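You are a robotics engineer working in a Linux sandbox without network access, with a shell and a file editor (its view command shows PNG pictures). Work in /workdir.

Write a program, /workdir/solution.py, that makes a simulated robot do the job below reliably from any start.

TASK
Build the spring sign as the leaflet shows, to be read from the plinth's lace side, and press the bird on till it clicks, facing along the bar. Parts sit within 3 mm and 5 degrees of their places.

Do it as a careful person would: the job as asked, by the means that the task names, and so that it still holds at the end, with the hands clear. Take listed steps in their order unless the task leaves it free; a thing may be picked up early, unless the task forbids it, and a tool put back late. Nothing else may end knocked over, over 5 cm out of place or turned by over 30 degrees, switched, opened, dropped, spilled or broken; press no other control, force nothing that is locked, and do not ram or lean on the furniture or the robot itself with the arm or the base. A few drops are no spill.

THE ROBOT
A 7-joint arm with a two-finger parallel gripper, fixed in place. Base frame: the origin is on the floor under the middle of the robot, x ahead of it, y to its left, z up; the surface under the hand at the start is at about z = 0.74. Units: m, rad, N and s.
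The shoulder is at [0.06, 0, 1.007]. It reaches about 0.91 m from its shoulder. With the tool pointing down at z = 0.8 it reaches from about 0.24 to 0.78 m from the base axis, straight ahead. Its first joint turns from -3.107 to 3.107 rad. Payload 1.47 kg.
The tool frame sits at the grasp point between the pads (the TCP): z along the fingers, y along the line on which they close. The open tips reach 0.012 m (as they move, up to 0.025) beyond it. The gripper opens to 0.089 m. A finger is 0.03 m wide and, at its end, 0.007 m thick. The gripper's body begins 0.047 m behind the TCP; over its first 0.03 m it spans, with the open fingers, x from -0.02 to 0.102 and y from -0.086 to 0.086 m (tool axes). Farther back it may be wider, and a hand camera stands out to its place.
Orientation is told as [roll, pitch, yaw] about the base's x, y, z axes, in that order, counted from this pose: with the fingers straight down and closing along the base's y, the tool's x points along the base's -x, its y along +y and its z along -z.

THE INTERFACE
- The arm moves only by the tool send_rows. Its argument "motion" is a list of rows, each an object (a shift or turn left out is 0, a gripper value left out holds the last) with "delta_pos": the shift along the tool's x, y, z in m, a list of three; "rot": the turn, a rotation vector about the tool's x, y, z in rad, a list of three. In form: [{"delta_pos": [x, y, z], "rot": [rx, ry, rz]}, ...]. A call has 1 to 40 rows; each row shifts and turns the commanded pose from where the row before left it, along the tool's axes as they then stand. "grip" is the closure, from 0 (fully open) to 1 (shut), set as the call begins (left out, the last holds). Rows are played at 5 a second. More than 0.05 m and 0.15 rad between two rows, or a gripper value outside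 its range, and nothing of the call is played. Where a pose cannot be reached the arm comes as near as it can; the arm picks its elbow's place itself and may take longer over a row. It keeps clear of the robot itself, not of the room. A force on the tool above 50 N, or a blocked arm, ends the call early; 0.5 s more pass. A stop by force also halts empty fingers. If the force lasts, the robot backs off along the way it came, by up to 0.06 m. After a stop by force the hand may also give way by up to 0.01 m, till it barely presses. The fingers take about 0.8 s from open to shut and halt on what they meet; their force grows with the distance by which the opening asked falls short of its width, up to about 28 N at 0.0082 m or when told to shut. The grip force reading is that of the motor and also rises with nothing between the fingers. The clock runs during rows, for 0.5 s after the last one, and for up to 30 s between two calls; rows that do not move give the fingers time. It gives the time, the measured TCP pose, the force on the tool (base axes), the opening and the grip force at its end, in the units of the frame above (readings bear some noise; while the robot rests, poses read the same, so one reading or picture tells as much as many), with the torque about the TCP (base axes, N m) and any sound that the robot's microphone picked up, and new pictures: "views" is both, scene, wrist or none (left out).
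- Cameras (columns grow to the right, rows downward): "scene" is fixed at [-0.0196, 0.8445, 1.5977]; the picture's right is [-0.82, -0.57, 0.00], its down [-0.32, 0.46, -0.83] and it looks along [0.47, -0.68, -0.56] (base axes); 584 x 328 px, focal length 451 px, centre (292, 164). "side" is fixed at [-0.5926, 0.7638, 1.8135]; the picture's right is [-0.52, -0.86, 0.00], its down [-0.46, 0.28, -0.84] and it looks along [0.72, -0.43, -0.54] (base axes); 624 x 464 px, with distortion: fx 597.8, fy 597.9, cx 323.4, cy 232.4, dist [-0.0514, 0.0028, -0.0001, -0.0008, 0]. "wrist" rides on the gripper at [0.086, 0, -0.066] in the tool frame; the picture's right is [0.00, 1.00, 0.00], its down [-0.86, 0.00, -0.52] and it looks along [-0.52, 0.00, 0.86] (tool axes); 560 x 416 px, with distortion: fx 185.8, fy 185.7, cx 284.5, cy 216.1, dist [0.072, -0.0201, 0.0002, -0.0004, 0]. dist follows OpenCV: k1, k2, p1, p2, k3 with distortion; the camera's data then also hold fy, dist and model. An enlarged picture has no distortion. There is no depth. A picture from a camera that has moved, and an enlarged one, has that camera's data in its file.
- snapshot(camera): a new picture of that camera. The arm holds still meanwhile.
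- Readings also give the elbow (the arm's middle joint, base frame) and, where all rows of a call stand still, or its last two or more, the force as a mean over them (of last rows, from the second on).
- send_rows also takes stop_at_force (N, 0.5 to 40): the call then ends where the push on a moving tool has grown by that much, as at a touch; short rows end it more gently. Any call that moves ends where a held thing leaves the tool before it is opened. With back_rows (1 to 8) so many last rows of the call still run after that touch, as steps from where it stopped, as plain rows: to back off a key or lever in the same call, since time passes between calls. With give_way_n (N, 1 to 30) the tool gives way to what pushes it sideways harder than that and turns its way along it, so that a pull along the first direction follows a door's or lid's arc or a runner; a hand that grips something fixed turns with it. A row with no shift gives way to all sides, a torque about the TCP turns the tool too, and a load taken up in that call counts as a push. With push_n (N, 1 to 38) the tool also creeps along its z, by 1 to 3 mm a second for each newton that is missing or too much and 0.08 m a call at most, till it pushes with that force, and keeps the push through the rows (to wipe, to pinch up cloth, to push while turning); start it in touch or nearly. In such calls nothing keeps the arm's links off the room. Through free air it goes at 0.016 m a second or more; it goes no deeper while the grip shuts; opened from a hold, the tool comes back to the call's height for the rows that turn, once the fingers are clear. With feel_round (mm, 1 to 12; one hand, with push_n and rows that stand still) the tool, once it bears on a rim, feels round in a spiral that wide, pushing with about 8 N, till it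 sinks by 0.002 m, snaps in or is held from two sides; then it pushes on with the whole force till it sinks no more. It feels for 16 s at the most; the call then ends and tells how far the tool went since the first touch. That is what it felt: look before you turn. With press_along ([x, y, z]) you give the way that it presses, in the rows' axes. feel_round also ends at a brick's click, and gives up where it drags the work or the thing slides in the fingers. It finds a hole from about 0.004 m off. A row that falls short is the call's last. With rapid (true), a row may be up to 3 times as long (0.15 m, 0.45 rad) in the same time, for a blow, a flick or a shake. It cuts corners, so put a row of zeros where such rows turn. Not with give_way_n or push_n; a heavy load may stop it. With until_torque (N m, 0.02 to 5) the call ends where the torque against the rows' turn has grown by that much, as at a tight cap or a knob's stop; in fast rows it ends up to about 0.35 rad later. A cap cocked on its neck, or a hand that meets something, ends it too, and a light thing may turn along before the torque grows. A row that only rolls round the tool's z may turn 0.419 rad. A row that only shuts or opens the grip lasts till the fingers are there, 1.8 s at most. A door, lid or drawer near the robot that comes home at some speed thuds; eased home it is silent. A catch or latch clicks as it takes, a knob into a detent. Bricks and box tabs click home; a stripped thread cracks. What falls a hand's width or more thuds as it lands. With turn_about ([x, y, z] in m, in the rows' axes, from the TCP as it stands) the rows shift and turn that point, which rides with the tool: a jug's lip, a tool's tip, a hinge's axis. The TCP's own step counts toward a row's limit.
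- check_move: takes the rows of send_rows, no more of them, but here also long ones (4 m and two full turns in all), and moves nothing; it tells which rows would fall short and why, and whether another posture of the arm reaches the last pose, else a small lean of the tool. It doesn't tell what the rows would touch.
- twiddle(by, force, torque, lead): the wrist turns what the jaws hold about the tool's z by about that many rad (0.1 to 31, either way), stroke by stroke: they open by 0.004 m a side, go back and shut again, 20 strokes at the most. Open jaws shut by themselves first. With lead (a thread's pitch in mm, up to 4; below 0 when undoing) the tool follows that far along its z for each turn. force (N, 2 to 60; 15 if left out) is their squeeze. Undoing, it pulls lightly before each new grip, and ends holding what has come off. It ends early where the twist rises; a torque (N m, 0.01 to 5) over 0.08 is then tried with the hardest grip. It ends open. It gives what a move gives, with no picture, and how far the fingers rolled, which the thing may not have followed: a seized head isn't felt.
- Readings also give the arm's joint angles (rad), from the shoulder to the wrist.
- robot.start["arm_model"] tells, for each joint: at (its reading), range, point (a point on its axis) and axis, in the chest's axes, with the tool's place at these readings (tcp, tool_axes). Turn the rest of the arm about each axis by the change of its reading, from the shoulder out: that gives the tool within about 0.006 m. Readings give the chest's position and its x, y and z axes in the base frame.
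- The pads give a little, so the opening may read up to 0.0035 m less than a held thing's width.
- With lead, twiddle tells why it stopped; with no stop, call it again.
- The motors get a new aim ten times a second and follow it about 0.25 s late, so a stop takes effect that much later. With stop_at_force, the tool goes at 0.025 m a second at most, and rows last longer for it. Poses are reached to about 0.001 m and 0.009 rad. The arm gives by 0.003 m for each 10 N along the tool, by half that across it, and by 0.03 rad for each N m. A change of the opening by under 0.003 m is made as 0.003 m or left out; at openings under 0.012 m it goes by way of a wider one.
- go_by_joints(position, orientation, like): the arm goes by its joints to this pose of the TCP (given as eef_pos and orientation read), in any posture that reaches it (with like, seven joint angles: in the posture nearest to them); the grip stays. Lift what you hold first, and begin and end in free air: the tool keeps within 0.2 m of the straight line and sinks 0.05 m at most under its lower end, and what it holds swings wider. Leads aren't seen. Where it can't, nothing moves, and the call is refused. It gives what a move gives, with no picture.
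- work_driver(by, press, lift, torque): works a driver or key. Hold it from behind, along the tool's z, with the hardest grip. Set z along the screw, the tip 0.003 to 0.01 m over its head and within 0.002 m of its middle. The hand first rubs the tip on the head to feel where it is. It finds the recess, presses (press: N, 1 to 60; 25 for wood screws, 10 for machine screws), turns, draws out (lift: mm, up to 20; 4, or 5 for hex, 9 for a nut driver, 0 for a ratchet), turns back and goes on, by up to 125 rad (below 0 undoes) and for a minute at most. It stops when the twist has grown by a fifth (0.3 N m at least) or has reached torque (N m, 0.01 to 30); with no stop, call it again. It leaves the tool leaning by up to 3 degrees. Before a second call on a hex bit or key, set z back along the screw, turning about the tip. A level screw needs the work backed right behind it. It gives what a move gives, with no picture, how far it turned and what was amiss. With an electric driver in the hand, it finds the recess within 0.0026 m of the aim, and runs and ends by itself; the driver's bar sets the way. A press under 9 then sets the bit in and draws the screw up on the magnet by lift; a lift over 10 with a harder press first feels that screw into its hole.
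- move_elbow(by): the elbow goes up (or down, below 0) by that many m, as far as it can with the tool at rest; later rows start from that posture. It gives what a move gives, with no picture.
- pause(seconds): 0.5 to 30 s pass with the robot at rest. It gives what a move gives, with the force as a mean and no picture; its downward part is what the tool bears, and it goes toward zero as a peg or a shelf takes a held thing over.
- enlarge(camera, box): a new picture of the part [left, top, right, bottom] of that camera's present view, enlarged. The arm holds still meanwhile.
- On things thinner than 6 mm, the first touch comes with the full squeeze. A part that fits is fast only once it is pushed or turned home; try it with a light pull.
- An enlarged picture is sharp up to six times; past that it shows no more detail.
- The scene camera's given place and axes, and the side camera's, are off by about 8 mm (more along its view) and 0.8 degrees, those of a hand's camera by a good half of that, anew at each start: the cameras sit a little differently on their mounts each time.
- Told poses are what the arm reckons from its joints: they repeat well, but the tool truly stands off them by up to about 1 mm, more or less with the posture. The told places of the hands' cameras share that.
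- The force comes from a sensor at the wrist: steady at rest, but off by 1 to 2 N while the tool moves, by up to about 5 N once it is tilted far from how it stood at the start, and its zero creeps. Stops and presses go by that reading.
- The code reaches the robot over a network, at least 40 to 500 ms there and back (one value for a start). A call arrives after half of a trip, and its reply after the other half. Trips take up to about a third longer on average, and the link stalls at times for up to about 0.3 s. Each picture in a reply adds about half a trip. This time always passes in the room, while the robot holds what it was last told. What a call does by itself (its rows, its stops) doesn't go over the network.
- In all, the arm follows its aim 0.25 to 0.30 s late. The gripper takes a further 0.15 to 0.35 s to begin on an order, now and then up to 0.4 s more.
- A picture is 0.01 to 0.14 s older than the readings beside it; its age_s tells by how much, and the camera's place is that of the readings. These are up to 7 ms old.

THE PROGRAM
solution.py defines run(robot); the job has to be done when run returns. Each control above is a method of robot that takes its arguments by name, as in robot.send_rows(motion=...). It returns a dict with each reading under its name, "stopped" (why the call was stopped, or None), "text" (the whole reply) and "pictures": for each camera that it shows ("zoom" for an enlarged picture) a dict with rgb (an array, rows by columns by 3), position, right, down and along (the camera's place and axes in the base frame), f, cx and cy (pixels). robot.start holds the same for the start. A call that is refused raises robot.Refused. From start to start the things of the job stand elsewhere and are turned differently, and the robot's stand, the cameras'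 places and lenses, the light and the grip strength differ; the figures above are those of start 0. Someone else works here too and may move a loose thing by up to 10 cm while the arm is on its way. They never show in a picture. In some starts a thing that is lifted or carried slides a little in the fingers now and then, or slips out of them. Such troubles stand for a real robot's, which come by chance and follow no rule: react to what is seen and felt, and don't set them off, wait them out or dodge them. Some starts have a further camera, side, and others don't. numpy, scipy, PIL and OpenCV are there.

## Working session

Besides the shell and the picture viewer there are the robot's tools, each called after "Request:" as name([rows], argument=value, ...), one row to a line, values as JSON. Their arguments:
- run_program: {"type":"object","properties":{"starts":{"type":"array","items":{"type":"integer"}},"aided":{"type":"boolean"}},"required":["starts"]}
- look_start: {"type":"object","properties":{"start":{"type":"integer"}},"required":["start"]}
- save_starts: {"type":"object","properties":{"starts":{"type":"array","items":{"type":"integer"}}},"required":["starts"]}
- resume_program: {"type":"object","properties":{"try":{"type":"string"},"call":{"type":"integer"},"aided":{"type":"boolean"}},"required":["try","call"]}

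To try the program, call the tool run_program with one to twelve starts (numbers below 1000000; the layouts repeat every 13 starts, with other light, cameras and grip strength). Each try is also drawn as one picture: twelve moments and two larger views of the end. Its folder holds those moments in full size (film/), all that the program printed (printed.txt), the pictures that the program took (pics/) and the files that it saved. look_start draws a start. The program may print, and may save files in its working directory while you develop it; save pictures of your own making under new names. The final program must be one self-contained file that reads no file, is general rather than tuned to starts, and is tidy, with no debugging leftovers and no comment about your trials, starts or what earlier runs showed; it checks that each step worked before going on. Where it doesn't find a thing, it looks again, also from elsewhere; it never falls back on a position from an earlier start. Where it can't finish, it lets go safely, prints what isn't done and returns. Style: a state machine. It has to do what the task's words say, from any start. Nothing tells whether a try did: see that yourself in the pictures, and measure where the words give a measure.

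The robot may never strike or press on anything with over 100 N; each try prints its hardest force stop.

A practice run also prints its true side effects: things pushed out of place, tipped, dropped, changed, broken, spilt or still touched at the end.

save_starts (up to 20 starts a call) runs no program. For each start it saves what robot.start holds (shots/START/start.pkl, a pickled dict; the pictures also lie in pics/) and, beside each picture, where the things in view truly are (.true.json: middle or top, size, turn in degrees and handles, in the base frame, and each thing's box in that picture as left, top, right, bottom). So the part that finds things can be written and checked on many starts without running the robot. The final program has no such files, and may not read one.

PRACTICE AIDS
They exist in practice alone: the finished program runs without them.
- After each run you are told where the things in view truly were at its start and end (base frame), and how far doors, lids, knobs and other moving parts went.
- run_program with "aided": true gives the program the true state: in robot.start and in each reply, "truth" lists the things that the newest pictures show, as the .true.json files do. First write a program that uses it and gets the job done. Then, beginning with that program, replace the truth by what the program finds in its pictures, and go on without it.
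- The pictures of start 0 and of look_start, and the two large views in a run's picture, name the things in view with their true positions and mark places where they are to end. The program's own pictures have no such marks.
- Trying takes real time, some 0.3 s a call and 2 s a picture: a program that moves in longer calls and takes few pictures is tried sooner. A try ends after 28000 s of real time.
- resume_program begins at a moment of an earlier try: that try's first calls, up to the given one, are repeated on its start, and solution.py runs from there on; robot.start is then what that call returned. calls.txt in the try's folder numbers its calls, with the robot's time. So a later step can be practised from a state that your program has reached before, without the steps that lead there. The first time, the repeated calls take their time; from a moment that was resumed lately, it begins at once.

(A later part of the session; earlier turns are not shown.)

```bash
cd /workdir && cat dev/f_arm.py dev/z_note.py dev/lib2.py; cat nt mkresume.py
```

```text
# ---------------------------------------------------------------- the arm

FINGERS_DOWN = np.diag([-1.0, 1.0, -1.0])
SHOULDER = np.array([0.06, 0.0, 1.007])
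WRIST_REACH = 0.642
WRIST_HALF = np.array([0.09, 0.05, 0.055])


def tool_axes(heading, tilt=0.0):
    """The tool's axes with the camera toward the heading and the fingers tilted that way."""
    return rot((0, 0, heading + np.pi)) @ FINGERS_DOWN @ rot((0, tilt, 0))


def lean_and_heading(tool):
    """The level turn that leans the tool from straight down, and its heading without that lean."""
    z = tool[:3, 2]
    lean = unit(np.cross(-UP, z)) * np.arccos(np.clip(-z[2], -1, 1))
    return lean, yaw_of(rot(-lean) @ tool[:3, :3])


def bearing_of(point):
    return np.arctan2(point[..., 1] - SHOULDER[1], point[..., 0] - SHOULDER[0])


def wrist_links(tools):
    """For each tool pose, about where the wrist's link lies (a frame) and how far its joint is from the shoulder."""
    z = tools[:, :3, 2]
    root = tools[:, :3, 3] - 0.247 * z
    inward = 0.85 * unit((SHOULDER - root) * (1, 1, 0)) - 0.5 * UP
    side = unit(inward - (inward * z).sum(1, keepdims=True) * z)
    links = np.tile(np.eye(4), (len(tools), 1, 1))
    links[:, :3] = np.stack([side, np.cross(z, side), z, root + 0.038 * side], -1)
    return links, np.linalg.norm(root + 0.076 * side - SHOULDER, axis=1)


class Kinematics:
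    """The arm's joints, from the model that the robot gives."""

    def __init__(self, start):
        model, axes, origin = start["arm_model"], np.array(start["chest axes"]).T, start["chest position"]
        self.zero, self.range = np.array(model["at"]), np.array(model["range"])
        self.points, self.axes = np.array(model["point"]) @ axes.T + origin, unit(np.array(model["axis"]) @ axes.T)
        self.tool = frame(axes @ model["tcp"] + origin,
                          Rotation.from_matrix(axes @ np.array(model["tool_axes"]).T).as_matrix())

    def forward(self, joints):
        T, points, axes = np.eye(4), [], []
        for point, axis, angle in zip(self.points, self.axes, joints - self.zero):
            points.append(apply(T, point))
            axes.append(T[:3, :3] @ axis)
            R = rot(axis * angle)
            T = T @ frame(point - R @ point, R)
        return T @ self.tool, np.array(points), np.array(axes)

    def elbow(self, joints):
        return self.forward(joints)[1][3]

    def solve(self, tool, joints):
        """Joint angles near the given ones that reach the pose, or None."""
        joints = np.array(joints, float)
        low, high = self.range[:, 0] + 0.04, self.range[:, 1] - 0.04
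        for _ in range(60):
            T, points, axes = self.forward(joints)
            error = np.r_[tool[:3, 3] - T[:3, 3], 0.3 * rotvec(tool[:3, :3] @ T[:3, :3].T)]
            if np.linalg.norm(error) < 0.3 * MM:
                return joints
            J = np.r_[np.cross(axes, T[:3, 3] - points).T, 0.3 * axes.T]
            ease = np.where((joints < low + 0.01) | (joints > high - 0.01), 0.01, [1, 1, 0.3, 1, 1, 1, 1])
            step = ease * (J.T @ np.linalg.solve(J * ease @ J.T + 1e-4 * np.eye(6), error))
            joints = np.clip(joints + step * min(1, 0.3 / np.abs(step).max()), low, high)
        return None

    def posture(self, tool):
        """Joint angles for the pose with the elbow up, or None."""
        bearing = bearing_of(tool[:3, 3])
        roll = wrap(bearing - lean_and_heading(tool)[1])
        return self.solve(tool, [bearing, 0.3, 0, 1.5, 0, 1.2, np.clip(roll, -2.9, 2.9)])

    def strain(self, tool):
        """How near the pose brings shoulder or wrist to flipping over, from 0 up; infinite if out of reach."""
        joints = self.posture(tool)
        return np.inf if joints is None else max(0.1 - joints[1], 0) + max(0.4 - joints[5], 0)

    def can_follow(self, poses, joints):
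        for pose in poses:
            before, joints = joints, self.solve(pose, joints)
            if joints is None or np.abs(joints - before).max() > 0.7:
                return False
        return True


class Trouble(Exception):
    """A step didn't go as it should."""


class Arm:
    """The robot's calls, in terms of tool poses in the base frame."""

    def __init__(self, robot):
        self.robot, self.kinematics, self.clicks = robot, Kinematics(robot.start), 0
        self.take(robot.start)
        self.camera = Camera(robot.start["pictures"]["wrist"], self.tool)

    def take(self, reply):
        axes = Rotation.from_euler("xyz", reply["orientation"]).as_matrix() @ FINGERS_DOWN
        self.tool, self.joints = frame(reply["eef_pos"], axes), np.array(reply["joint angles"])
        self.opening = reply["grip_width"]
        self.force, self.torque = np.array(reply["wrist_force"]), np.array(reply["wrist_torque"])
        self.stopped, self.told = reply.get("stopped") or "", reply.get("text", "")
        heard = [line for line in self.told.splitlines() if line.startswith("heard")]
        self.clicks += any(sound in line for line in heard for sound in ("snap", "click"))

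    def send(self, rows, **options):
        """Play the rows.  Any stop is trouble, but for a touch that was asked for."""
        self.take(self.robot.send_rows(motion=rows, **options))
        if "left the tool" in self.stopped or self.stopped and not {"stop_at_force", "push_n"} & set(options):
            raise Trouble(self.stopped.split(";")[0])

    def follow(self, poses, **options):
        """Pass through the poses, a row for each, till a touch ends the move."""
        steps = [inv(a) @ b for a, b in zip([self.tool, *poses], poses)]
        rows = [{"delta_pos": step[:3, 3].tolist(), "rot": rotvec(step[:3, :3]).tolist()} for step in steps]
        for first in range(0, len(rows), 40):
            self.send(rows[first:first + 40], **options)
            if self.stopped:
                break

    def glide(self, goal, pace=20 * MM, **options):
        """Go straight to the pose, by that much a row at most."""
        distance, angle = apart(self.tool, goal)
        count = int(max(distance / pace, angle / 0.1)) + 1
        self.follow([blend(self.tool, goal, (k + 1) / count) for k in range(count)], **options)

    def touch(self, goal, force, pace=4 * MM):
        """Go straight toward the pose.  True if the tool met something on the way."""
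        self.glide(goal, pace, stop_at_force=force)
        return bool(self.stopped)

    def settle(self, goal, points=np.zeros((1, 3)), tolerance=0.5 * MM):
        """Correct the pose till those points of the tool are where the goal has them."""
        for attempt in range(6):
            miss = np.linalg.norm((apply(self.tool, points) - apply(goal, points)) * (1, 1, 0.3), axis=1).max()
            if miss < tolerance * (1 + 0.1 * attempt) and apart(self.tool, goal)[1] < 0.012:
                break
            self.glide(goal if attempt < 2 else blend(self.tool, goal, 0.6), 10 * MM)

    def open_to(self, opening):
        self.send([{}], grip=float(np.clip(1 - opening / FULL_OPENING, 0, 1)))

    def wait(self, seconds=0.5):
        self.take(self.robot.pause(seconds=seconds))

    def twist(self):
        """How far the joints are from the usual posture for this pose, and that posture."""
        usual = self.kinematics.posture(self.tool)
        return (0.0, None) if usual is None else (np.abs(usual - self.joints)[:6].max(), usual)

    def elbow_up(self):
        """Bring the elbow back over the arm if it has swung out."""
        twist, usual = self.twist()
        if twist and np.linalg.norm(self.kinematics.elbow(usual) - self.kinematics.elbow(self.joints)) > 0.07:
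            self.take(self.robot.move_elbow(by=0.3))

    def unwind(self):
        """In free air, bring all joints back to the usual posture."""
        self.elbow_up()
        twist, usual = self.twist()
        if twist > 0.4:
            angles = Rotation.from_matrix(self.tool[:3, :3] @ FINGERS_DOWN).as_euler("xyz")
            with suppress(self.robot.Refused):
                self.take(self.robot.go_by_joints(position=self.tool[:3, 3].tolist(), orientation=angles.tolist(),
                                                  like=usual.tolist()))
            self.wait()

    def press(self, force, rows=5, **options):
        """Push straight down with that force."""
        self.send([{}] * rows, push_n=force, press_along=(-self.tool[2, :3]).tolist(), **options)

    def bear_down(self, upright, depth):
        """Aim that much deeper, and take back the sideways drift from the upright pose that a load brings."""
        self.glide(raised(upright, self.tool[2, 3] - depth - upright[2, 3]))

    def ease_off(self, upright, idle):
        """Draw back till the tool bears about the idle force again."""
        for _ in range(25):
            if self.force[2] - idle[2] < 2.5:
                break
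            self.bear_down(upright, -2.5 * MM)

    def look(self, points=None):
        """A picture from where the hand is: the whole view, or enlarged round the points."""
        size = self.camera.size
        corner, span = np.zeros(2), size
        if points is not None:
            U = np.clip(self.camera.pixels(self.tool, points), 0, size)
            span = size * np.clip(((np.ptp(U, axis=0) + 12) / size).max(), 1 / 5, 1)
            corner = np.clip((U.min(0) + U.max(0) - span) / 2, 0, size - span)
        reply = self.robot.enlarge(camera="wrist", box=[int(v) for v in (*corner, *(corner + span))])
        return View(reply["pictures"]["zoom"], self.tool, self.opening, self.camera)




np.set_printoptions(suppress=True,linewidth=200,precision=1)
import time as _time, pickle as _pickle
_n=[0];_t0=_time.time()
def _six(T): return '(%s | %s)'%(' '.join('%.1f'%v for v in T[:3,3]*1e3),' '.join('%.1f'%v for v in rotvec(T[:3,:3])/DEG))
def _draw(view,items,tag):
    im=view.raw[...,::-1].copy()
    for shape,pose in items:
        X,_,o=shape.edges_seen(apply(inv(pose),view.pose[:3,3]))
        if not len(X): continue
        W=apply(pose,X);h=view.hidden(W,[])
        for u,oo in zip(view.project(W[~h]),o[~h]):
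            x,y=int(round(u[0])),int(round(u[1]))
            if 0<=x<im.shape[1] and 0<=y<im.shape[0]: im[y:y+2,x:x+2]=(0,255,0) if oo else (255,255,0)
    _n[0]+=1;cv2.imwrite('d%03d_%s.jpg'%(_n[0],tag.replace(' ','_')),im,[1,88]);return _n[0]
_calls=[0];_cost=[0]
def _dump(b):
    d={k:v for k,v in b.__dict__.items() if k in('level','table','calibrated','bar_has_room','troubles','overviews','sinkings','held','idle_force')}
    d['table']=None if b.table is None else dict(b.table.__dict__)
    d['things']=[(t.pose,t.fitted,getattr(t,'picks',0)) for t in b.things];d['cam']=dict(b.arm.camera.__dict__);d['kin']=dict(b.arm.kinematics.__dict__)
    d['part']=None if b.part is None else b.things.index(b.part)
    d['move']=None if b.move is None else (dict(b.move.grasp.__dict__),b.move.start,b.move.end,b.move.final)
    d['arm']=(b.arm.tool,b.arm.joints,b.arm.opening);d['all']={k:v for k,v in b.__dict__.items() if isinstance(v,(bool,int,float))}
    return d
class _Counted:
    def __init__(s,r): s._r=r;s.start=r.start;s.Refused=r.Refused
    def __getattr__(s,k):
        f=getattr(s._r,k)
        def g(**kw):
            _calls[0]+=1;return f(**kw)
        return g
def run(robot):
    SignBuilder(_Counted(robot)).run()
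_states={}
def note(what,b,*a):
    if what=='cost': _cost[0]=a[0];return
    if what=='state':
        _states[_calls[0]]=(a[0].name,_dump(b));_pickle.dump(_states,open('states.pkl','wb'));return
    if what=='data':
        V=[(cv2.imencode('.jpg',v.raw[...,::-1],[1,97,cv2.IMWRITE_JPEG_SAMPLING_FACTOR,cv2.IMWRITE_JPEG_SAMPLING_FACTOR_444])[1],v.f,v.centre,v.tool,v.opening) for v in a[1]]
        with open('data.pkl','ab') as f: _pickle.dump((a[0],_calls[0],V,a[2],_dump(b)),f)
        return
    if what=='from': b._from=b.arm.tool;return
    p=b.part;n=p.name if p else '';arm=b.arm;s=''
    if what=='calibrated': s='sup %.2f lace %s plinth %s'%(a[0],a[1],_six(a[2]))
    elif what=='found': n=a[0].name;s='lead %.2f %s'%(a[1],_six(a[0].pose) if a[0].pose is not None else None)
    elif what=='located':
        s='lead %.2f %s'%(a[1],_six(p.pose) if p.pose is not None else None)
        for v in a[0][-2:]: s+=' #%d'%_draw(v,[p.body] if p.pose is not None else [],'loc_'+n)
    elif what=='planned':
        m=b.move;s='none' if m is None else 'w%d final %s cost %.1f tilt %d>%d end %s'%(m.grasp.width/MM,m.final,_cost[0],np.arccos(max(-1,min(1,-(m.start@m.grasp.entry)[2,2])))/DEG,np.arccos(max(-1,min(1,-(m.end@m.grasp.tool)[2,2])))/DEG,_six(m.end))
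    elif what=='hover': s='sup %.2f like %.2f d %s #%d'%(a[2],b.shows(p,[a[0]]),_six(inv(b.move.start)@a[1]),_draw(a[0],[(p.shape,a[1])],'hover_'+n))
    elif what=='closed': s='w %.1f err %s F %s q %s'%(arm.opening/MM,_six(inv(a[0])@arm.tool),arm.force,arm.joints)
    elif what=='hold': s='sup %.2f w %.1f d %s #%d'%(a[2],arm.opening/MM,_six(inv(arm.tool@b.held)@a[1]),_draw(a[0],[(p.shape,a[1]),b.plinth.body],'hold_'+n))
    elif what=='lined': s='off %s'%(_six(inv(a[1])@arm.tool@b.held))
    elif what=='went':
        d=apart(arm.tool,a[0])
        if d[0]<.005 and d[1]<.03 and abs(arm.joints[2])<.8: return
        s='short %.0f mm %.2f q %s to %s'%(d[0]*1e3,d[1],arm.joints,_six(a[0]))
    elif what in('sunk','felt','pushed','eased'): s='off %s F %s %s %s'%(_six(inv(a[0])@arm.tool@b.held),arm.force,(arm.stopped or '')[:40],[l[:150] for l in arm.told.split('\n') if l.split(':')[0] not in('clock','eef_pos','orientation','wrist_force','mean force','wrist_torque','grip_width','gripper_force','joint angles','elbow','chest position','chest axes','joints allow a turn about the tool\'s z of') and 'stopped' not in l and l.strip()] or '')
    elif what=='verified':
        p=a[2];n=p.name;s='sup %.2f off %s'%(a[1],_six(inv(frame(p.shape.middle))@inv(a[3])@p.pose@frame(p.shape.middle)))
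        for v in a[0]: s+=' #%d'%_draw(v,[p.body],'ver_'+n)
    elif what=='pic': s='#%d'%_draw(a[0],a[1:],'pic_'+n)
    elif what=='trouble': s='%s %s at %s from %s w %.1f'%(a[0],a[1],_six(a[2]),_six(getattr(b,'_from',a[2])),arm.opening/MM)
    else: s=' '.join(_six(x) if getattr(x,'shape',0)==(4,4) else '%.2f'%x if isinstance(x,float) else '#%d'%_draw(x,[p.body] if p and p.pose is not None else [],what) if isinstance(x,View) else str(x) for x in a)
    with open('notes.txt','a') as f: f.write('%3d c%d %s %s: %s\n'%(_time.time()-_t0,_calls[0],what,n,s))
import glob,pickle,sys,time,io
def note(*a): pass
for _f in sorted(glob.glob('/workdir/dev/[a-h]_*.py')): exec(compile(open(_f).read(),_f,'exec'))
sys.path.insert(0,'/workdir')
from mont import mont
np.set_printoptions(suppress=True,linewidth=200,precision=2)
def six(T): return '(%s | %s)'%(' '.join('%.1f'%v for v in T[:3,3]*1e3),' '.join('%.1f'%v for v in rotvec(T[:3,:3])/DEG))
class FakeRobot:
    class Refused(Exception): pass
    def __init__(s,start): s.start=pickle.load(open(f'/workdir/shots/{start%13}/start.pkl','rb'))
_B={}
def restore(d,start=0,b=None):
    if b is None:
        if 'b' not in _B: _B['b']=SignBuilder(FakeRobot(start))
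        b=_B['b']
    for k in('level','calibrated','bar_has_room','troubles','overviews','sinkings','held','idle_force'):
        if k in d: setattr(b,k,d[k])
    if d['table'] is not None: b.table=Table.__new__(Table);b.table.__dict__.update(d['table'])
    for t,(p,f,n) in zip(b.things,d['things']): t.pose,t.fitted,t.picks=p,f,n
    b.arm.camera.__dict__.update(d['cam']);b.arm.kinematics.__dict__.update(d['kin'])
    b.part=None if d['part'] is None else b.things[d['part']]
    if d['move'] is not None:
        g=Grasp.__new__(Grasp);g.__dict__.update(d['move'][0]);b.move=Move(g,*d['move'][1:])
    if 'arm' in d: b.arm.tool,b.arm.joints,b.arm.opening=d['arm']
    return b
def records(run,start):
    f=open(f'/workdir/runs/{run}_start{start}/data.pkl','rb')
    while True:
        try: yield pickle.load(f)
        except EOFError: return
def views_of(V,b):
    return [View({'rgb':cv2.imdecode(j,1)[...,::-1].copy(),'f':f,'cx':c[0]+.5,'cy':c[1]+.5},t,o,b.arm.camera) for j,f,c,t,o in V]
def draw(view,items,scale=1):
    im=np.clip(view.raw,0,255).astype(np.uint8)[...,::-1].copy()
    if scale!=1: im=cv2.resize(im,None,fx=scale,fy=scale,interpolation=cv2.INTER_CUBIC)
    for shape,pose in items:
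        X,_,o=shape.edges_seen(apply(inv(pose),view.pose[:3,3]))
        if not len(X): continue
        W=apply(pose,X);h=view.hidden(W,[])
        for u,oo in zip((view.project(W[~h])+.5)*scale-.5,o[~h]):
            x,y=int(round(u[0])),int(round(u[1]))
            if 0<=x<im.shape[1] and 0<=y<im.shape[0]: im[y:y+2,x:x+2]=(0,255,0) if oo else (255,255,0)
    return im
#!/bin/bash
# nt run start [pattern]
grep -v -e ' went ' -e ' found ' /workdir/runs/$1_start$2/notes.txt | grep -E "${3:-.}" | sed -e 's/stopped in row \([0-9]*\): the force on the tool/touch\1/' -e 's/-0\.0/0/g' -e 's/\b0\.0\b/0/g' | cut -c1-${4:-230}
"""mkresume.py RUN START CALL [state]: dev build that takes up the builder's state of that moment."""
import sys,pickle,base64,subprocess,zlib
run,start,call=sys.argv[1],sys.argv[2],int(sys.argv[3])
S=pickle.load(open(f'/workdir/runs/{run}_start{start}/states.pkl','rb'))
if call not in S: print([(k,v[0]) for k,v in S.items() if abs(k-call)<25]);sys.exit(1)
name,d=S[call];name=sys.argv[4] if len(sys.argv)>4 else name
extra=sys.argv[5] if len(sys.argv)>5 else ''
open('/workdir/dev/xr.py','w').write(f'''
def run(robot):
    import base64,zlib
    d=_pickle.loads(zlib.decompress(base64.b64decode({base64.b64encode(zlib.compress(pickle.dumps(d)))!r})))
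    def init(s,robot):
        s.robot,s.clicks=robot,0;s.kinematics=Kinematics.__new__(Kinematics);s.kinematics.__dict__.update(d['kin'])
        s.camera=Camera.__new__(Camera);s.camera.__dict__.update(d['cam']);s.take(robot.pause(seconds=.5))
    Arm.__init__=init
    _calls[0]={call}
    b=SignBuilder(_Counted(robot))
    for k in('level','calibrated','bar_has_room','overviews','sinkings','held','idle_force'): setattr(b,k,d[k])
    b.__dict__.update(d.get('all',{{}}))
    b.table=Table.__new__(Table);b.table.__dict__.update(d['table'])
    for t,(p,f,n) in zip(b.things,d['things']): t.pose,t.fitted=p,f
    b.part=None if d['part'] is None else b.things[d['part']]
    if d['move'] is not None:
        g=Grasp.__new__(Grasp);g.__dict__.update(d['move'][0]);b.move=Move(g,*d['move'][1:])
    {extra}
    b.run(State.{name})
''')
subprocess.run(['/workdir/build.sh','dev/xr.py']);print(name)
```

```bash
cd /workdir && grep -H "left the tool" runs/01[5-9]*/notes.txt | sed -e 's/notes.txt//' -e 's/runs\///' | cut -c1-220 | head -50; cat dev/t20.py
```

```text
019_start27/:188 c102 trouble R: CARRY stopped in row 10: the held thing left the tool at (613.0 -289.2 955.1 | -150.9 -97.8 -0.1) from (608.0 -350.9 855.3 | 113.2 139.9 -0.4) w 0.0
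019_start27/:540 c495 trouble bird: CARRY stopped in row 20: the held thing left the tool at (398.9 -408.5 891.6 | 52.3 -171.3 0.7) from (540.4 -426.8 815.4 | 169.3 -61.0 1.7) w 41.3
019_start28/:433 c347 trouble bar: GRIP stopped in row 6: the held thing left the tool at (750.0 93.9 822.2 | -138.6 114.5 -0.3) from (620.3 -10.8 890.2 | -153.3 -52.4 -47.2) w 0.0
019_start28/:488 c420 trouble bird: GRIP stopped in row 5: the held thing left the tool at (591.1 -160.6 804.0 | 176.2 -35.6 1.9) from (536.4 -135.9 879.4 | 66.4 -167.3 0.4) w 36.0
019_start29/:446 c383 trouble bird: CARRY stopped in row 13: the held thing left the tool at (450.8 -169.0 812.9 | 130.3 0.7 9.1) from (438.9 -159.4 816.4 | 105.3 -80.7 59.4) w 40.5
019_start29/:486 c426 trouble bird: GRIP stopped in row 6: the held thing left the tool at (372.1 -228.6 817.0 | -137.1 -43.1 -77.8) from (338.7 -290.5 878.5 | -121.1 -115.2 -18.5) w 43.6
019_start33/:518 c428 trouble bar: CARRY stopped in row 6: the held thing left the tool at (707.4 -1.1 945.5 | 114.3 138.3 0.3) from (729.9 -6.4 821.6 | 114.2 138.5 0.5) w 0.0
019_start34/:203 c113 trouble P: CARRY stopped in row 4: the held thing left the tool at (560.1 376.9 928.1 | 156.9 87.7 0.2) from (559.3 380.4 853.7 | 156.1 89.0 -0.2) w 0.0
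019_start34/:282 c183 trouble P: GRIP stopped in row 6: the held thing left the tool at (558.9 380.8 854.2 | 46.6 173.7 0.2) from (531.7 227.6 881.4 | -163.4 -55.4 -24.2) w 0.0
019_start34/:383 c301 trouble N: GRIP stopped in row 6: the held thing left the tool at (477.2 -79.8 854.1 | 149.6 -100.0 -0.2) from (447.3 -235.4 881.2 | -95.6 -134.7 -14.4) w 0.0
exec(open('dev/lib2.py').read())
_c=[0]
def note(w,b,*a):
    if w=='cost': _c[0]=a[0]
def show(m): return 'none' if m is None else 'w%d o%d final %s cost %.1f tilt %d>%d end %s'%(m.grasp.width/MM,m.grasp.opening/MM,m.final,_c[0],np.arccos(max(-1,min(1,-(m.start@m.grasp.entry)[2,2])))/DEG,np.arccos(max(-1,min(1,-(m.end@m.grasp.tool)[2,2])))/DEG,six(m.end))
run=sys.argv[1]
for st in map(int,sys.argv[2:]):
    S=pickle.load(open(f'runs/{run}_start{st}/states.pkl','rb'))
    k=min(c for c,(n,d) in S.items() if n in('LOCATE',))
    b=restore(S[k][1],st);t=time.time()
    print(st,'shift',show(b.plan_room_for_bar()),'%.1fs'%(time.time()-t))
    for p in b.parts:
        t=time.time()
        if p is b.bird: b.bar.pose=b.place_of(b.bar)
        m=plan_move(p,b.place_of(p),b.bodies(p),b.table,b.arm.kinematics)
        print('  ',p.name,show(m),'%.1fs'%(time.time()-t));p.pose=b.place_of(p)
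```

```bash
cd /workdir && for s in 27 28 29 30 31 32 34 36 37 38; do echo "== $s"; ./nt 019 $s " bird: " 170 | grep -E "planned|closed|hold|trouble|aside" | cut -d' ' -f2- | sed -e 's/ F \[.*//' | head -16; done
```

```text
== 27
c485 planned bird: w55 final False cost 8.5 tilt 0>1 end (425.8 -388.9 753.9 | 88.8 -51.3 -43.8)
c492 closed bird: w 54.8 err (-0.1 0.3 -0.5 | 0.2 0.2 0.1)
c494 hold bird: sup 0.99 w 54.8 d (-0.1 -1.3 0 | -0.1 0 0.1) #92
c495 trouble bird: CARRY stopped in row 20: the held thing left the tool at (398.9 -408.5 891.6 | 52.3 -171.3 0.7) from (540.4 -426.8 815.4 | 169.3 -61.0 1.7) w 41.3
c507 trouble bird: SET_DOWN the bird isn't between the fingers at (395.2 -407.6 789.9 | 46.8 -172.9 0.4) from (419.9 -7.1 1040.3 | 173.3 -0.2 47.9) w 0
c525 planned bird: w55 final False cost 8.5 tilt 0>1 end (465.8 -428.9 753.9 | 88.8 -51.3 -43.8)
c534 closed bird: w 54.8 err (0.2 0.4 -0.9 | -0.2 -0.1 0)
c536 hold bird: sup 0.91 w 54.8 d (1.0 -1.0 -0.3 | 0.4 -0.2 0.8) #96
c538 hold bird: sup 0.97 w 54.8 d (0 0.2 -0.2 | 0 0 0.1) #97
c547 planned bird: w55 final False cost 4.6 tilt 58>40 end (463.3 -420.0 741.0 | 0 0 0)
c558 closed bird: w 54.8 err (0.6 -0.2 -0.2 | -0.2 -0.1 -0.3)
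c560 hold bird: sup 0.97 w 54.8 d (0.6 0 -0.7 | 1.5 0.1 0.4) #101
c563 hold bird: sup 0.95 w 54.8 d (0 -0.1 -0.1 | 0 0.1 0) #102
c572 planned bird: w12 final True cost 0 tilt 0>0 end (637.9 -65.9 899.8 | 0.2 0 -78.8)
c582 closed bird: w 12.0 err (-0.1 -0.3 0 | 0 0 -0.1)
c584 hold bird: sup 0.94 w 12.0 d (-0.1 0 0.1 | 0.1 -0.2 0) #106
== 28
c406 planned bird: w55 final False cost 8.5 tilt 0>1 end (516.8 -47.9 752.4 | 0 136.9 116.9)
c419 closed bird: w 54.8 err (-0.3 0 -0.4 | 0 -0.1 -0.1)
c420 trouble bird: GRIP stopped in row 5: the held thing left the tool at (591.1 -160.6 804.0 | 176.2 -35.6 1.9) from (536.4 -135.9 879.4 | 66.4 -167.3 0.4) w 36.0
c433 trouble bird: SET_DOWN the bird isn't between the fingers at (517.0 -10.4 788.5 | -126.7 -126.9 -1.1) from (484.5 31.8 1041.1 | 173.5 -0.1 47.7) w 0
c451 planned bird: w55 final False cost 8.5 tilt 0>1 end (516.8 -67.9 752.4 | 0 136.9 116.9)
c458 closed bird: w 54.8 err (-0.1 0.4 0.1 | -0.2 0.1 0.4)
c460 hold bird: sup 0.99 w 54.8 d (0.4 0.3 -0.2 | -0.1 -0.1 0) #86
c460 aside bird: None
c460 trouble bird: CARRY no room to put the bird down at (600.1 -161.9 812.4 | 178.0 -25.0 1.7) from (544.2 -138.3 879.0 | 65.8 -167.4 0.1) w 54.8
c472 aside bird: None
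c472 trouble bird: CARRY no room to put the bird down at (494.2 -21.6 1039.8 | -173.6 0 -47.7) from (493.0 -290.8 1040.5 | -173.4 -0.1 -48.3) w 54.8
c484 aside bird: None
c484 trouble bird: CARRY no room to put the bird down at (450.2 37.8 1040.0 | 173.4 -0.2 47.6) from (449.4 -231.1 1040.8 | 173.1 0 48.2) w 0
== 29
c372 planned bird: w55 final False cost 4.6 tilt 58>40 end (463.3 -200.0 740.5 | 0 0 0)
c380 closed bird: w 55.2 err (-0.1 -0.2 -0.2 | 0.2 -0.1 0)
c382 hold bird: sup 0.99 w 55.2 d (0.2 -0.2 -0.5 | 0.1 -0.1 0) #75
c383 trouble bird: CARRY stopped in row 13: the held thing left the tool at (450.8 -169.0 812.9 | 130.3 0.7 9.1) from (438.9 -159.4 816.4 | 105.3 -80.7 59.4) w 40.5
c396 trouble bird: SET_DOWN the bird isn't between the fingers at (464.0 -177.6 808.5 | 104.2 104.2 -38.5) from (462.9 -40.7 1040.6 | 173.2 0 48.0) w 0
c414 planned bird: w55 final False cost 4.6 tilt 59>40 end (423.3 -320.0 740.5 | 0 0 0)
c425 closed bird: w 54.8 err (0.3 0.4 0.3 | -0.1 0 -0.3)
c426 trouble bird: GRIP stopped in row 6: the held thing left the tool at (372.1 -228.6 817.0 | -137.1 -43.1 -77.8) from (338.7 -290.5 878.5 | -121.1 -115.2 -18.5) w 
c439 trouble bird: SET_DOWN the bird isn't between the fingers at (424.6 -299.3 808.0 | 103.8 104.2 -37.9) from (421.4 -8.3 1039.4 | -173.5 0 -48.0) w 0
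c458 planned bird: w55 final False cost 4.6 tilt 59>40 end (382.8 -221.6 740.5 | 0 0 -30.0)
c469 closed bird: w 54.8 err (-0.4 -0.5 0.1 | 0.1 -0.2 -0.2)
c471 hold bird: sup 0.99 w 54.8 d (-0.1 -0.4 -0.4 | 0.1 0 0) #82
c473 hold bird: sup 0.99 w 54.8 d (0 -0.1 -0.1 | 0 0 0) #83
c483 planned bird: w12 final True cost 0 tilt 0>0 end (635.2 4.6 899.6 | 0.2 0.1 -79.7)
c492 closed bird: w 12.1 err (-0.1 -0.1 0 | 0.1 -0.2 -0.1)
c494 hold bird: sup 0.95 w 12.1 d (-0.2 0 0.1 | 0.1 0 0.2) #87
== 30
c356 planned bird: w55 final False cost 4.8 tilt 34>65 end (638.4 -237.2 740.3 | 0 0 120.0)
c363 closed bird: w 55.2 err (0.3 0.3 0.4 | 0.3 0.2 0)
c365 hold bird: sup 0.97 w 55.2 d (0.5 0.4 -0.2 | 0.3 -0.2 1.0) #77
c368 hold bird: sup 0.99 w 55.2 d (0 0 0 | 0 -0.1 0.1) #78
c377 planned bird: w12 final True cost 0 tilt 0>0 end (636.6 74.8 898.6 | 0.1 -0.1 -78.6)
c390 closed bird: w 12.0 err (-0.5 0.2 0.4 | 0.2 0 0)
c392 hold bird: sup 1.00 w 12.0 d (0 -0.1 -0.4 | 0 0 0) #82
c394 hold bird: sup 0.99 w 12.0 d (-0.1 0.1 0.1 | 0.1 0.1 0) #83
== 31
c332 planned bird: w55 final False cost 5.0 tilt 64>35 end (423.3 -320.0 740.4 | 0 0 0)
c345 closed bird: w 54.7 err (0.4 0.4 -0.1 | -0.3 0.2 0)
c347 hold bird: sup 0.99 w 54.7 d (0.9 -0.4 0 | 0 -0.1 0.1) #73
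c349 hold bird: sup 0.99 w 54.7 d (0 -0.1 0 | 0 0 0) #74
c358 planned bird: w12 final True cost 0 tilt 0>0 end (637.1 2.6 898.3 | 0.1 -0.1 -78.8)
c365 closed bird: w 12.0 err (-0.3 0.4 -0.2 | -0.5 0.1 0.2)
c367 hold bird: sup 0.81 w 12.0 d (-1.7 -0.5 -1.2 | -0.2 2.8 -0.2) #78
c369 hold bird: sup 0.96 w 12.0 d (0.7 -0.2 0.8 | -0.1 -3.1 0.1) #79
== 32
c310 planned bird: w55 final False cost 8.5 tilt 0>1 end (516.8 -97.5 753.2 | 96.5 -25.9 -22.1)
c319 closed bird: w 55.3 err (-0.8 -0.1 -0.4 | 0 0.2 0.1)
c321 hold bird: sup 0.92 w 55.3 d (0.7 0.3 -0.4 | -1.4 -0.4 0.5) #72
c321 aside bird: None
c321 trouble bird: CARRY no room to put the bird down at (525.8 -140.3 813.6 | 172.0 -52.2 1.9) from (489.1 -146.0 874.7 | 66.7 -167.2 0) w 55.3
c333 aside bird: None
c333 trouble bird: CARRY no room to put the bird down at (430.2 27.0 1039.5 | 173.4 0 48.1) from (430.3 -243.3 1038.5 | -173.0 0.3 -48.2) w 55.3
c345 aside bird: None
c345 trouble bird: CARRY no room to put the bird down at (462.7 -39.4 1039.1 | -173.3 -0.1 -47.9) from (463.8 -311.4 1039.3 | -173.3 0 -47.9) w 55.3
c358 aside bird: None
c358 trouble bird: CARRY no room to put the bird down at (484.4 32.5 1040.2 | -173.4 0.1 -48.1) from (485.1 -239.0 1039.4 | -173.4 0.1 -48.1) w 55.3
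c371 aside bird: None
c371 trouble bird: CARRY no room to put the bird down at (420.6 -6.6 1039.5 | -173.4 0.1 -47.8) from (421.0 -276.5 1039.9 | -173.4 0.1 -47.8) w 55.3
c384 aside bird: None
c384 trouble bird: CARRY no room to put the bird down at (493.6 -20.7 1040.6 | -173.4 -0.1 -48.1) from (494.2 -292.3 1039.2 | 173.4 0 48.1) w 55.3
c397 aside bird: None
== 34
c479 planned bird: w55 final False cost 4.6 tilt 58>40 end (483.3 -240.0 740.2 | 0 0 0)
c491 closed bird: w 54.7 err (0.3 0 0.2 | 0 -0.1 0.2)
c493 hold bird: sup 0.99 w 54.7 d (0.3 -0.1 -0.3 | 1.0 0.1 0.2) #97
c495 hold bird: sup 0.98 w 54.7 d (0 -0.1 -0.1 | 0 0 0) #98
c504 planned bird: w12 final True cost 0 tilt 0>0 end (636.5 4.2 898.3 | 0 0 -79.5)
c517 closed bird: w 12.0 err (0 -0.5 0.7 | -0.3 0.2 0.3)
c519 hold bird: sup 0.95 w 12.0 d (-0.1 0.4 0.1 | 0 0 -0.1) #102
c521 hold bird: sup 0.68 w 12.0 d (-0.1 0.1 0 | 0 0 -0.1) #103
== 36
c296 planned bird: w55 final False cost 8.5 tilt 1>1 end (496.8 -197.5 753.1 | 96.5 -25.9 -22.1)
c303 closed bird: w 54.7 err (-0.2 0 1.0 | 0.4 0 -0.2)
c305 hold bird: sup 0.99 w 54.7 d (0.4 0.1 0.2 | 0.1 -0.1 0.2) #67
c305 aside bird: None
c305 trouble bird: CARRY no room to put the bird down at (445.1 -97.3 812.9 | -179.4 9.4 1.4) from (438.8 -101.8 866.6 | -70.1 165.6 0.1) w 54.7
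c317 aside bird: None
c317 trouble bird: CARRY no room to put the bird down at (430.8 26.9 1039.5 | -173.4 0.3 -48.1) from (430.5 -242.2 1039.0 | -173.1 0.1 -47.8) w 54.7
c329 aside bird: None
c329 trouble bird: CARRY no room to put the bird down at (464.8 -39.9 1040.1 | 173.4 0.1 48.1) from (462.9 -309.2 1038.4 | -173.4 -0.1 -48.1) w 54.7
c341 aside bird: None
c341 trouble bird: CARRY no room to put the bird down at (485.3 31.4 1040.2 | 173.4 -0.1 48.1) from (484.0 -237.7 1039.7 | -173.3 -0.2 -48.1) w 54.0
c353 aside bird: None
c353 trouble bird: CARRY no room to put the bird down at (420.4 -6.2 1038.8 | -173.4 0.3 -48.1) from (420.2 -276.9 1040.0 | -173.0 0.3 -48.3) w 54.0
c366 aside bird: None
c366 trouble bird: CARRY no room to put the bird down at (493.1 -21.5 1039.6 | 173.5 0.4 48.0) from (493.5 -291.5 1039.7 | 173.5 -0.1 47.9) w 53.2
c379 aside bird: None
== 37
c333 planned bird: w55 final False cost 4.7 tilt 38>59 end (582.8 -358.4 741.2 | 0 0 30.0)
c343 closed bird: w 54.8 err (-0.1 -0.1 0.2 | 0.3 -0.1 0.2)
c345 hold bird: sup 0.95 w 54.8 d (0.8 -0.4 0.1 | -0.9 -0.5 -0.6) #69
c348 hold bird: sup 0.98 w 54.8 d (0.1 -0.2 -0.5 | 0.1 0 -0.2) #70
c361 planned bird: w12 final True cost 0 tilt 0>0 end (634.1 -67.2 899.3 | 0.2 -0.1 -79.3)
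c369 closed bird: w 12.1 err (0.2 -0.3 0.1 | -0.4 0.1 -0.4)
c371 hold bird: sup 0.97 w 12.1 d (-0.1 0.3 -0.6 | -0.1 0 0.1) #74
c373 hold bird: sup 0.97 w 12.1 d (-0.1 -0.1 0 | -0.1 0 0) #75
c382 hold bird: sup 0.99 w 12.1 d (-0.1 -0.1 -0.1 | 0 0 0.1) #77
c390 hold bird: sup 0.98 w 12.1 d (-0.1 0 -0.1 | 0 0 -0.1) #79
c398 hold bird: sup 0.98 w 12.1 d (-0.1 0 0 | -0.1 0 -0.1) #81
c407 hold bird: sup 0.98 w 12.1 d (0 -0.1 0 | -0.1 -0.1 0) #83
== 38
c333 planned bird: w55 final False cost 9.0 tilt 25>26 end (636.8 -277.5 752.2 | 96.5 -25.9 -22.1)
c345 closed bird: w 54.7 err (-0.3 0.2 0.1 | 0 -0.1 -0.2)
c347 hold bird: sup 0.99 w 54.7 d (0.6 -0.8 -0.2 | 0.1 0 0.2) #72
c349 hold bird: sup 0.95 w 54.7 d (0 0.3 -0.5 | 0.6 0.2 0.5) #73
c358 planned bird: w55 final False cost 4.6 tilt 54>45 end (618.4 -297.2 739.3 | 0 0 120.0)
c368 closed bird: w 54.7 err (-0.4 0.2 -0.4 | -0.1 -0.1 -0.1)
c370 hold bird: sup 0.99 w 54.7 d (0.9 0.1 -0.8 | 1.3 0 0.5) #77
c372 hold bird: sup 0.97 w 54.7 d (0.1 -1.0 0.1 | -1.4 0 0.1) #78
c381 planned bird: w12 final True cost 0 tilt 0>0 end (637.7 5.0 898.1 | 0 -0.1 -78.7)
c389 closed bird: w 12.0 err (0.3 0.3 0.1 | 0.2 0.3 0.1)
c391 hold bird: sup 1.00 w 12.0 d (0.1 -0.3 0.2 | 0.3 -0.2 -0.1) #82
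c393 hold bird: sup 0.97 w 12.0 d (0 0.1 -0.1 | 0.2 -0.1 -0.1) #83
```

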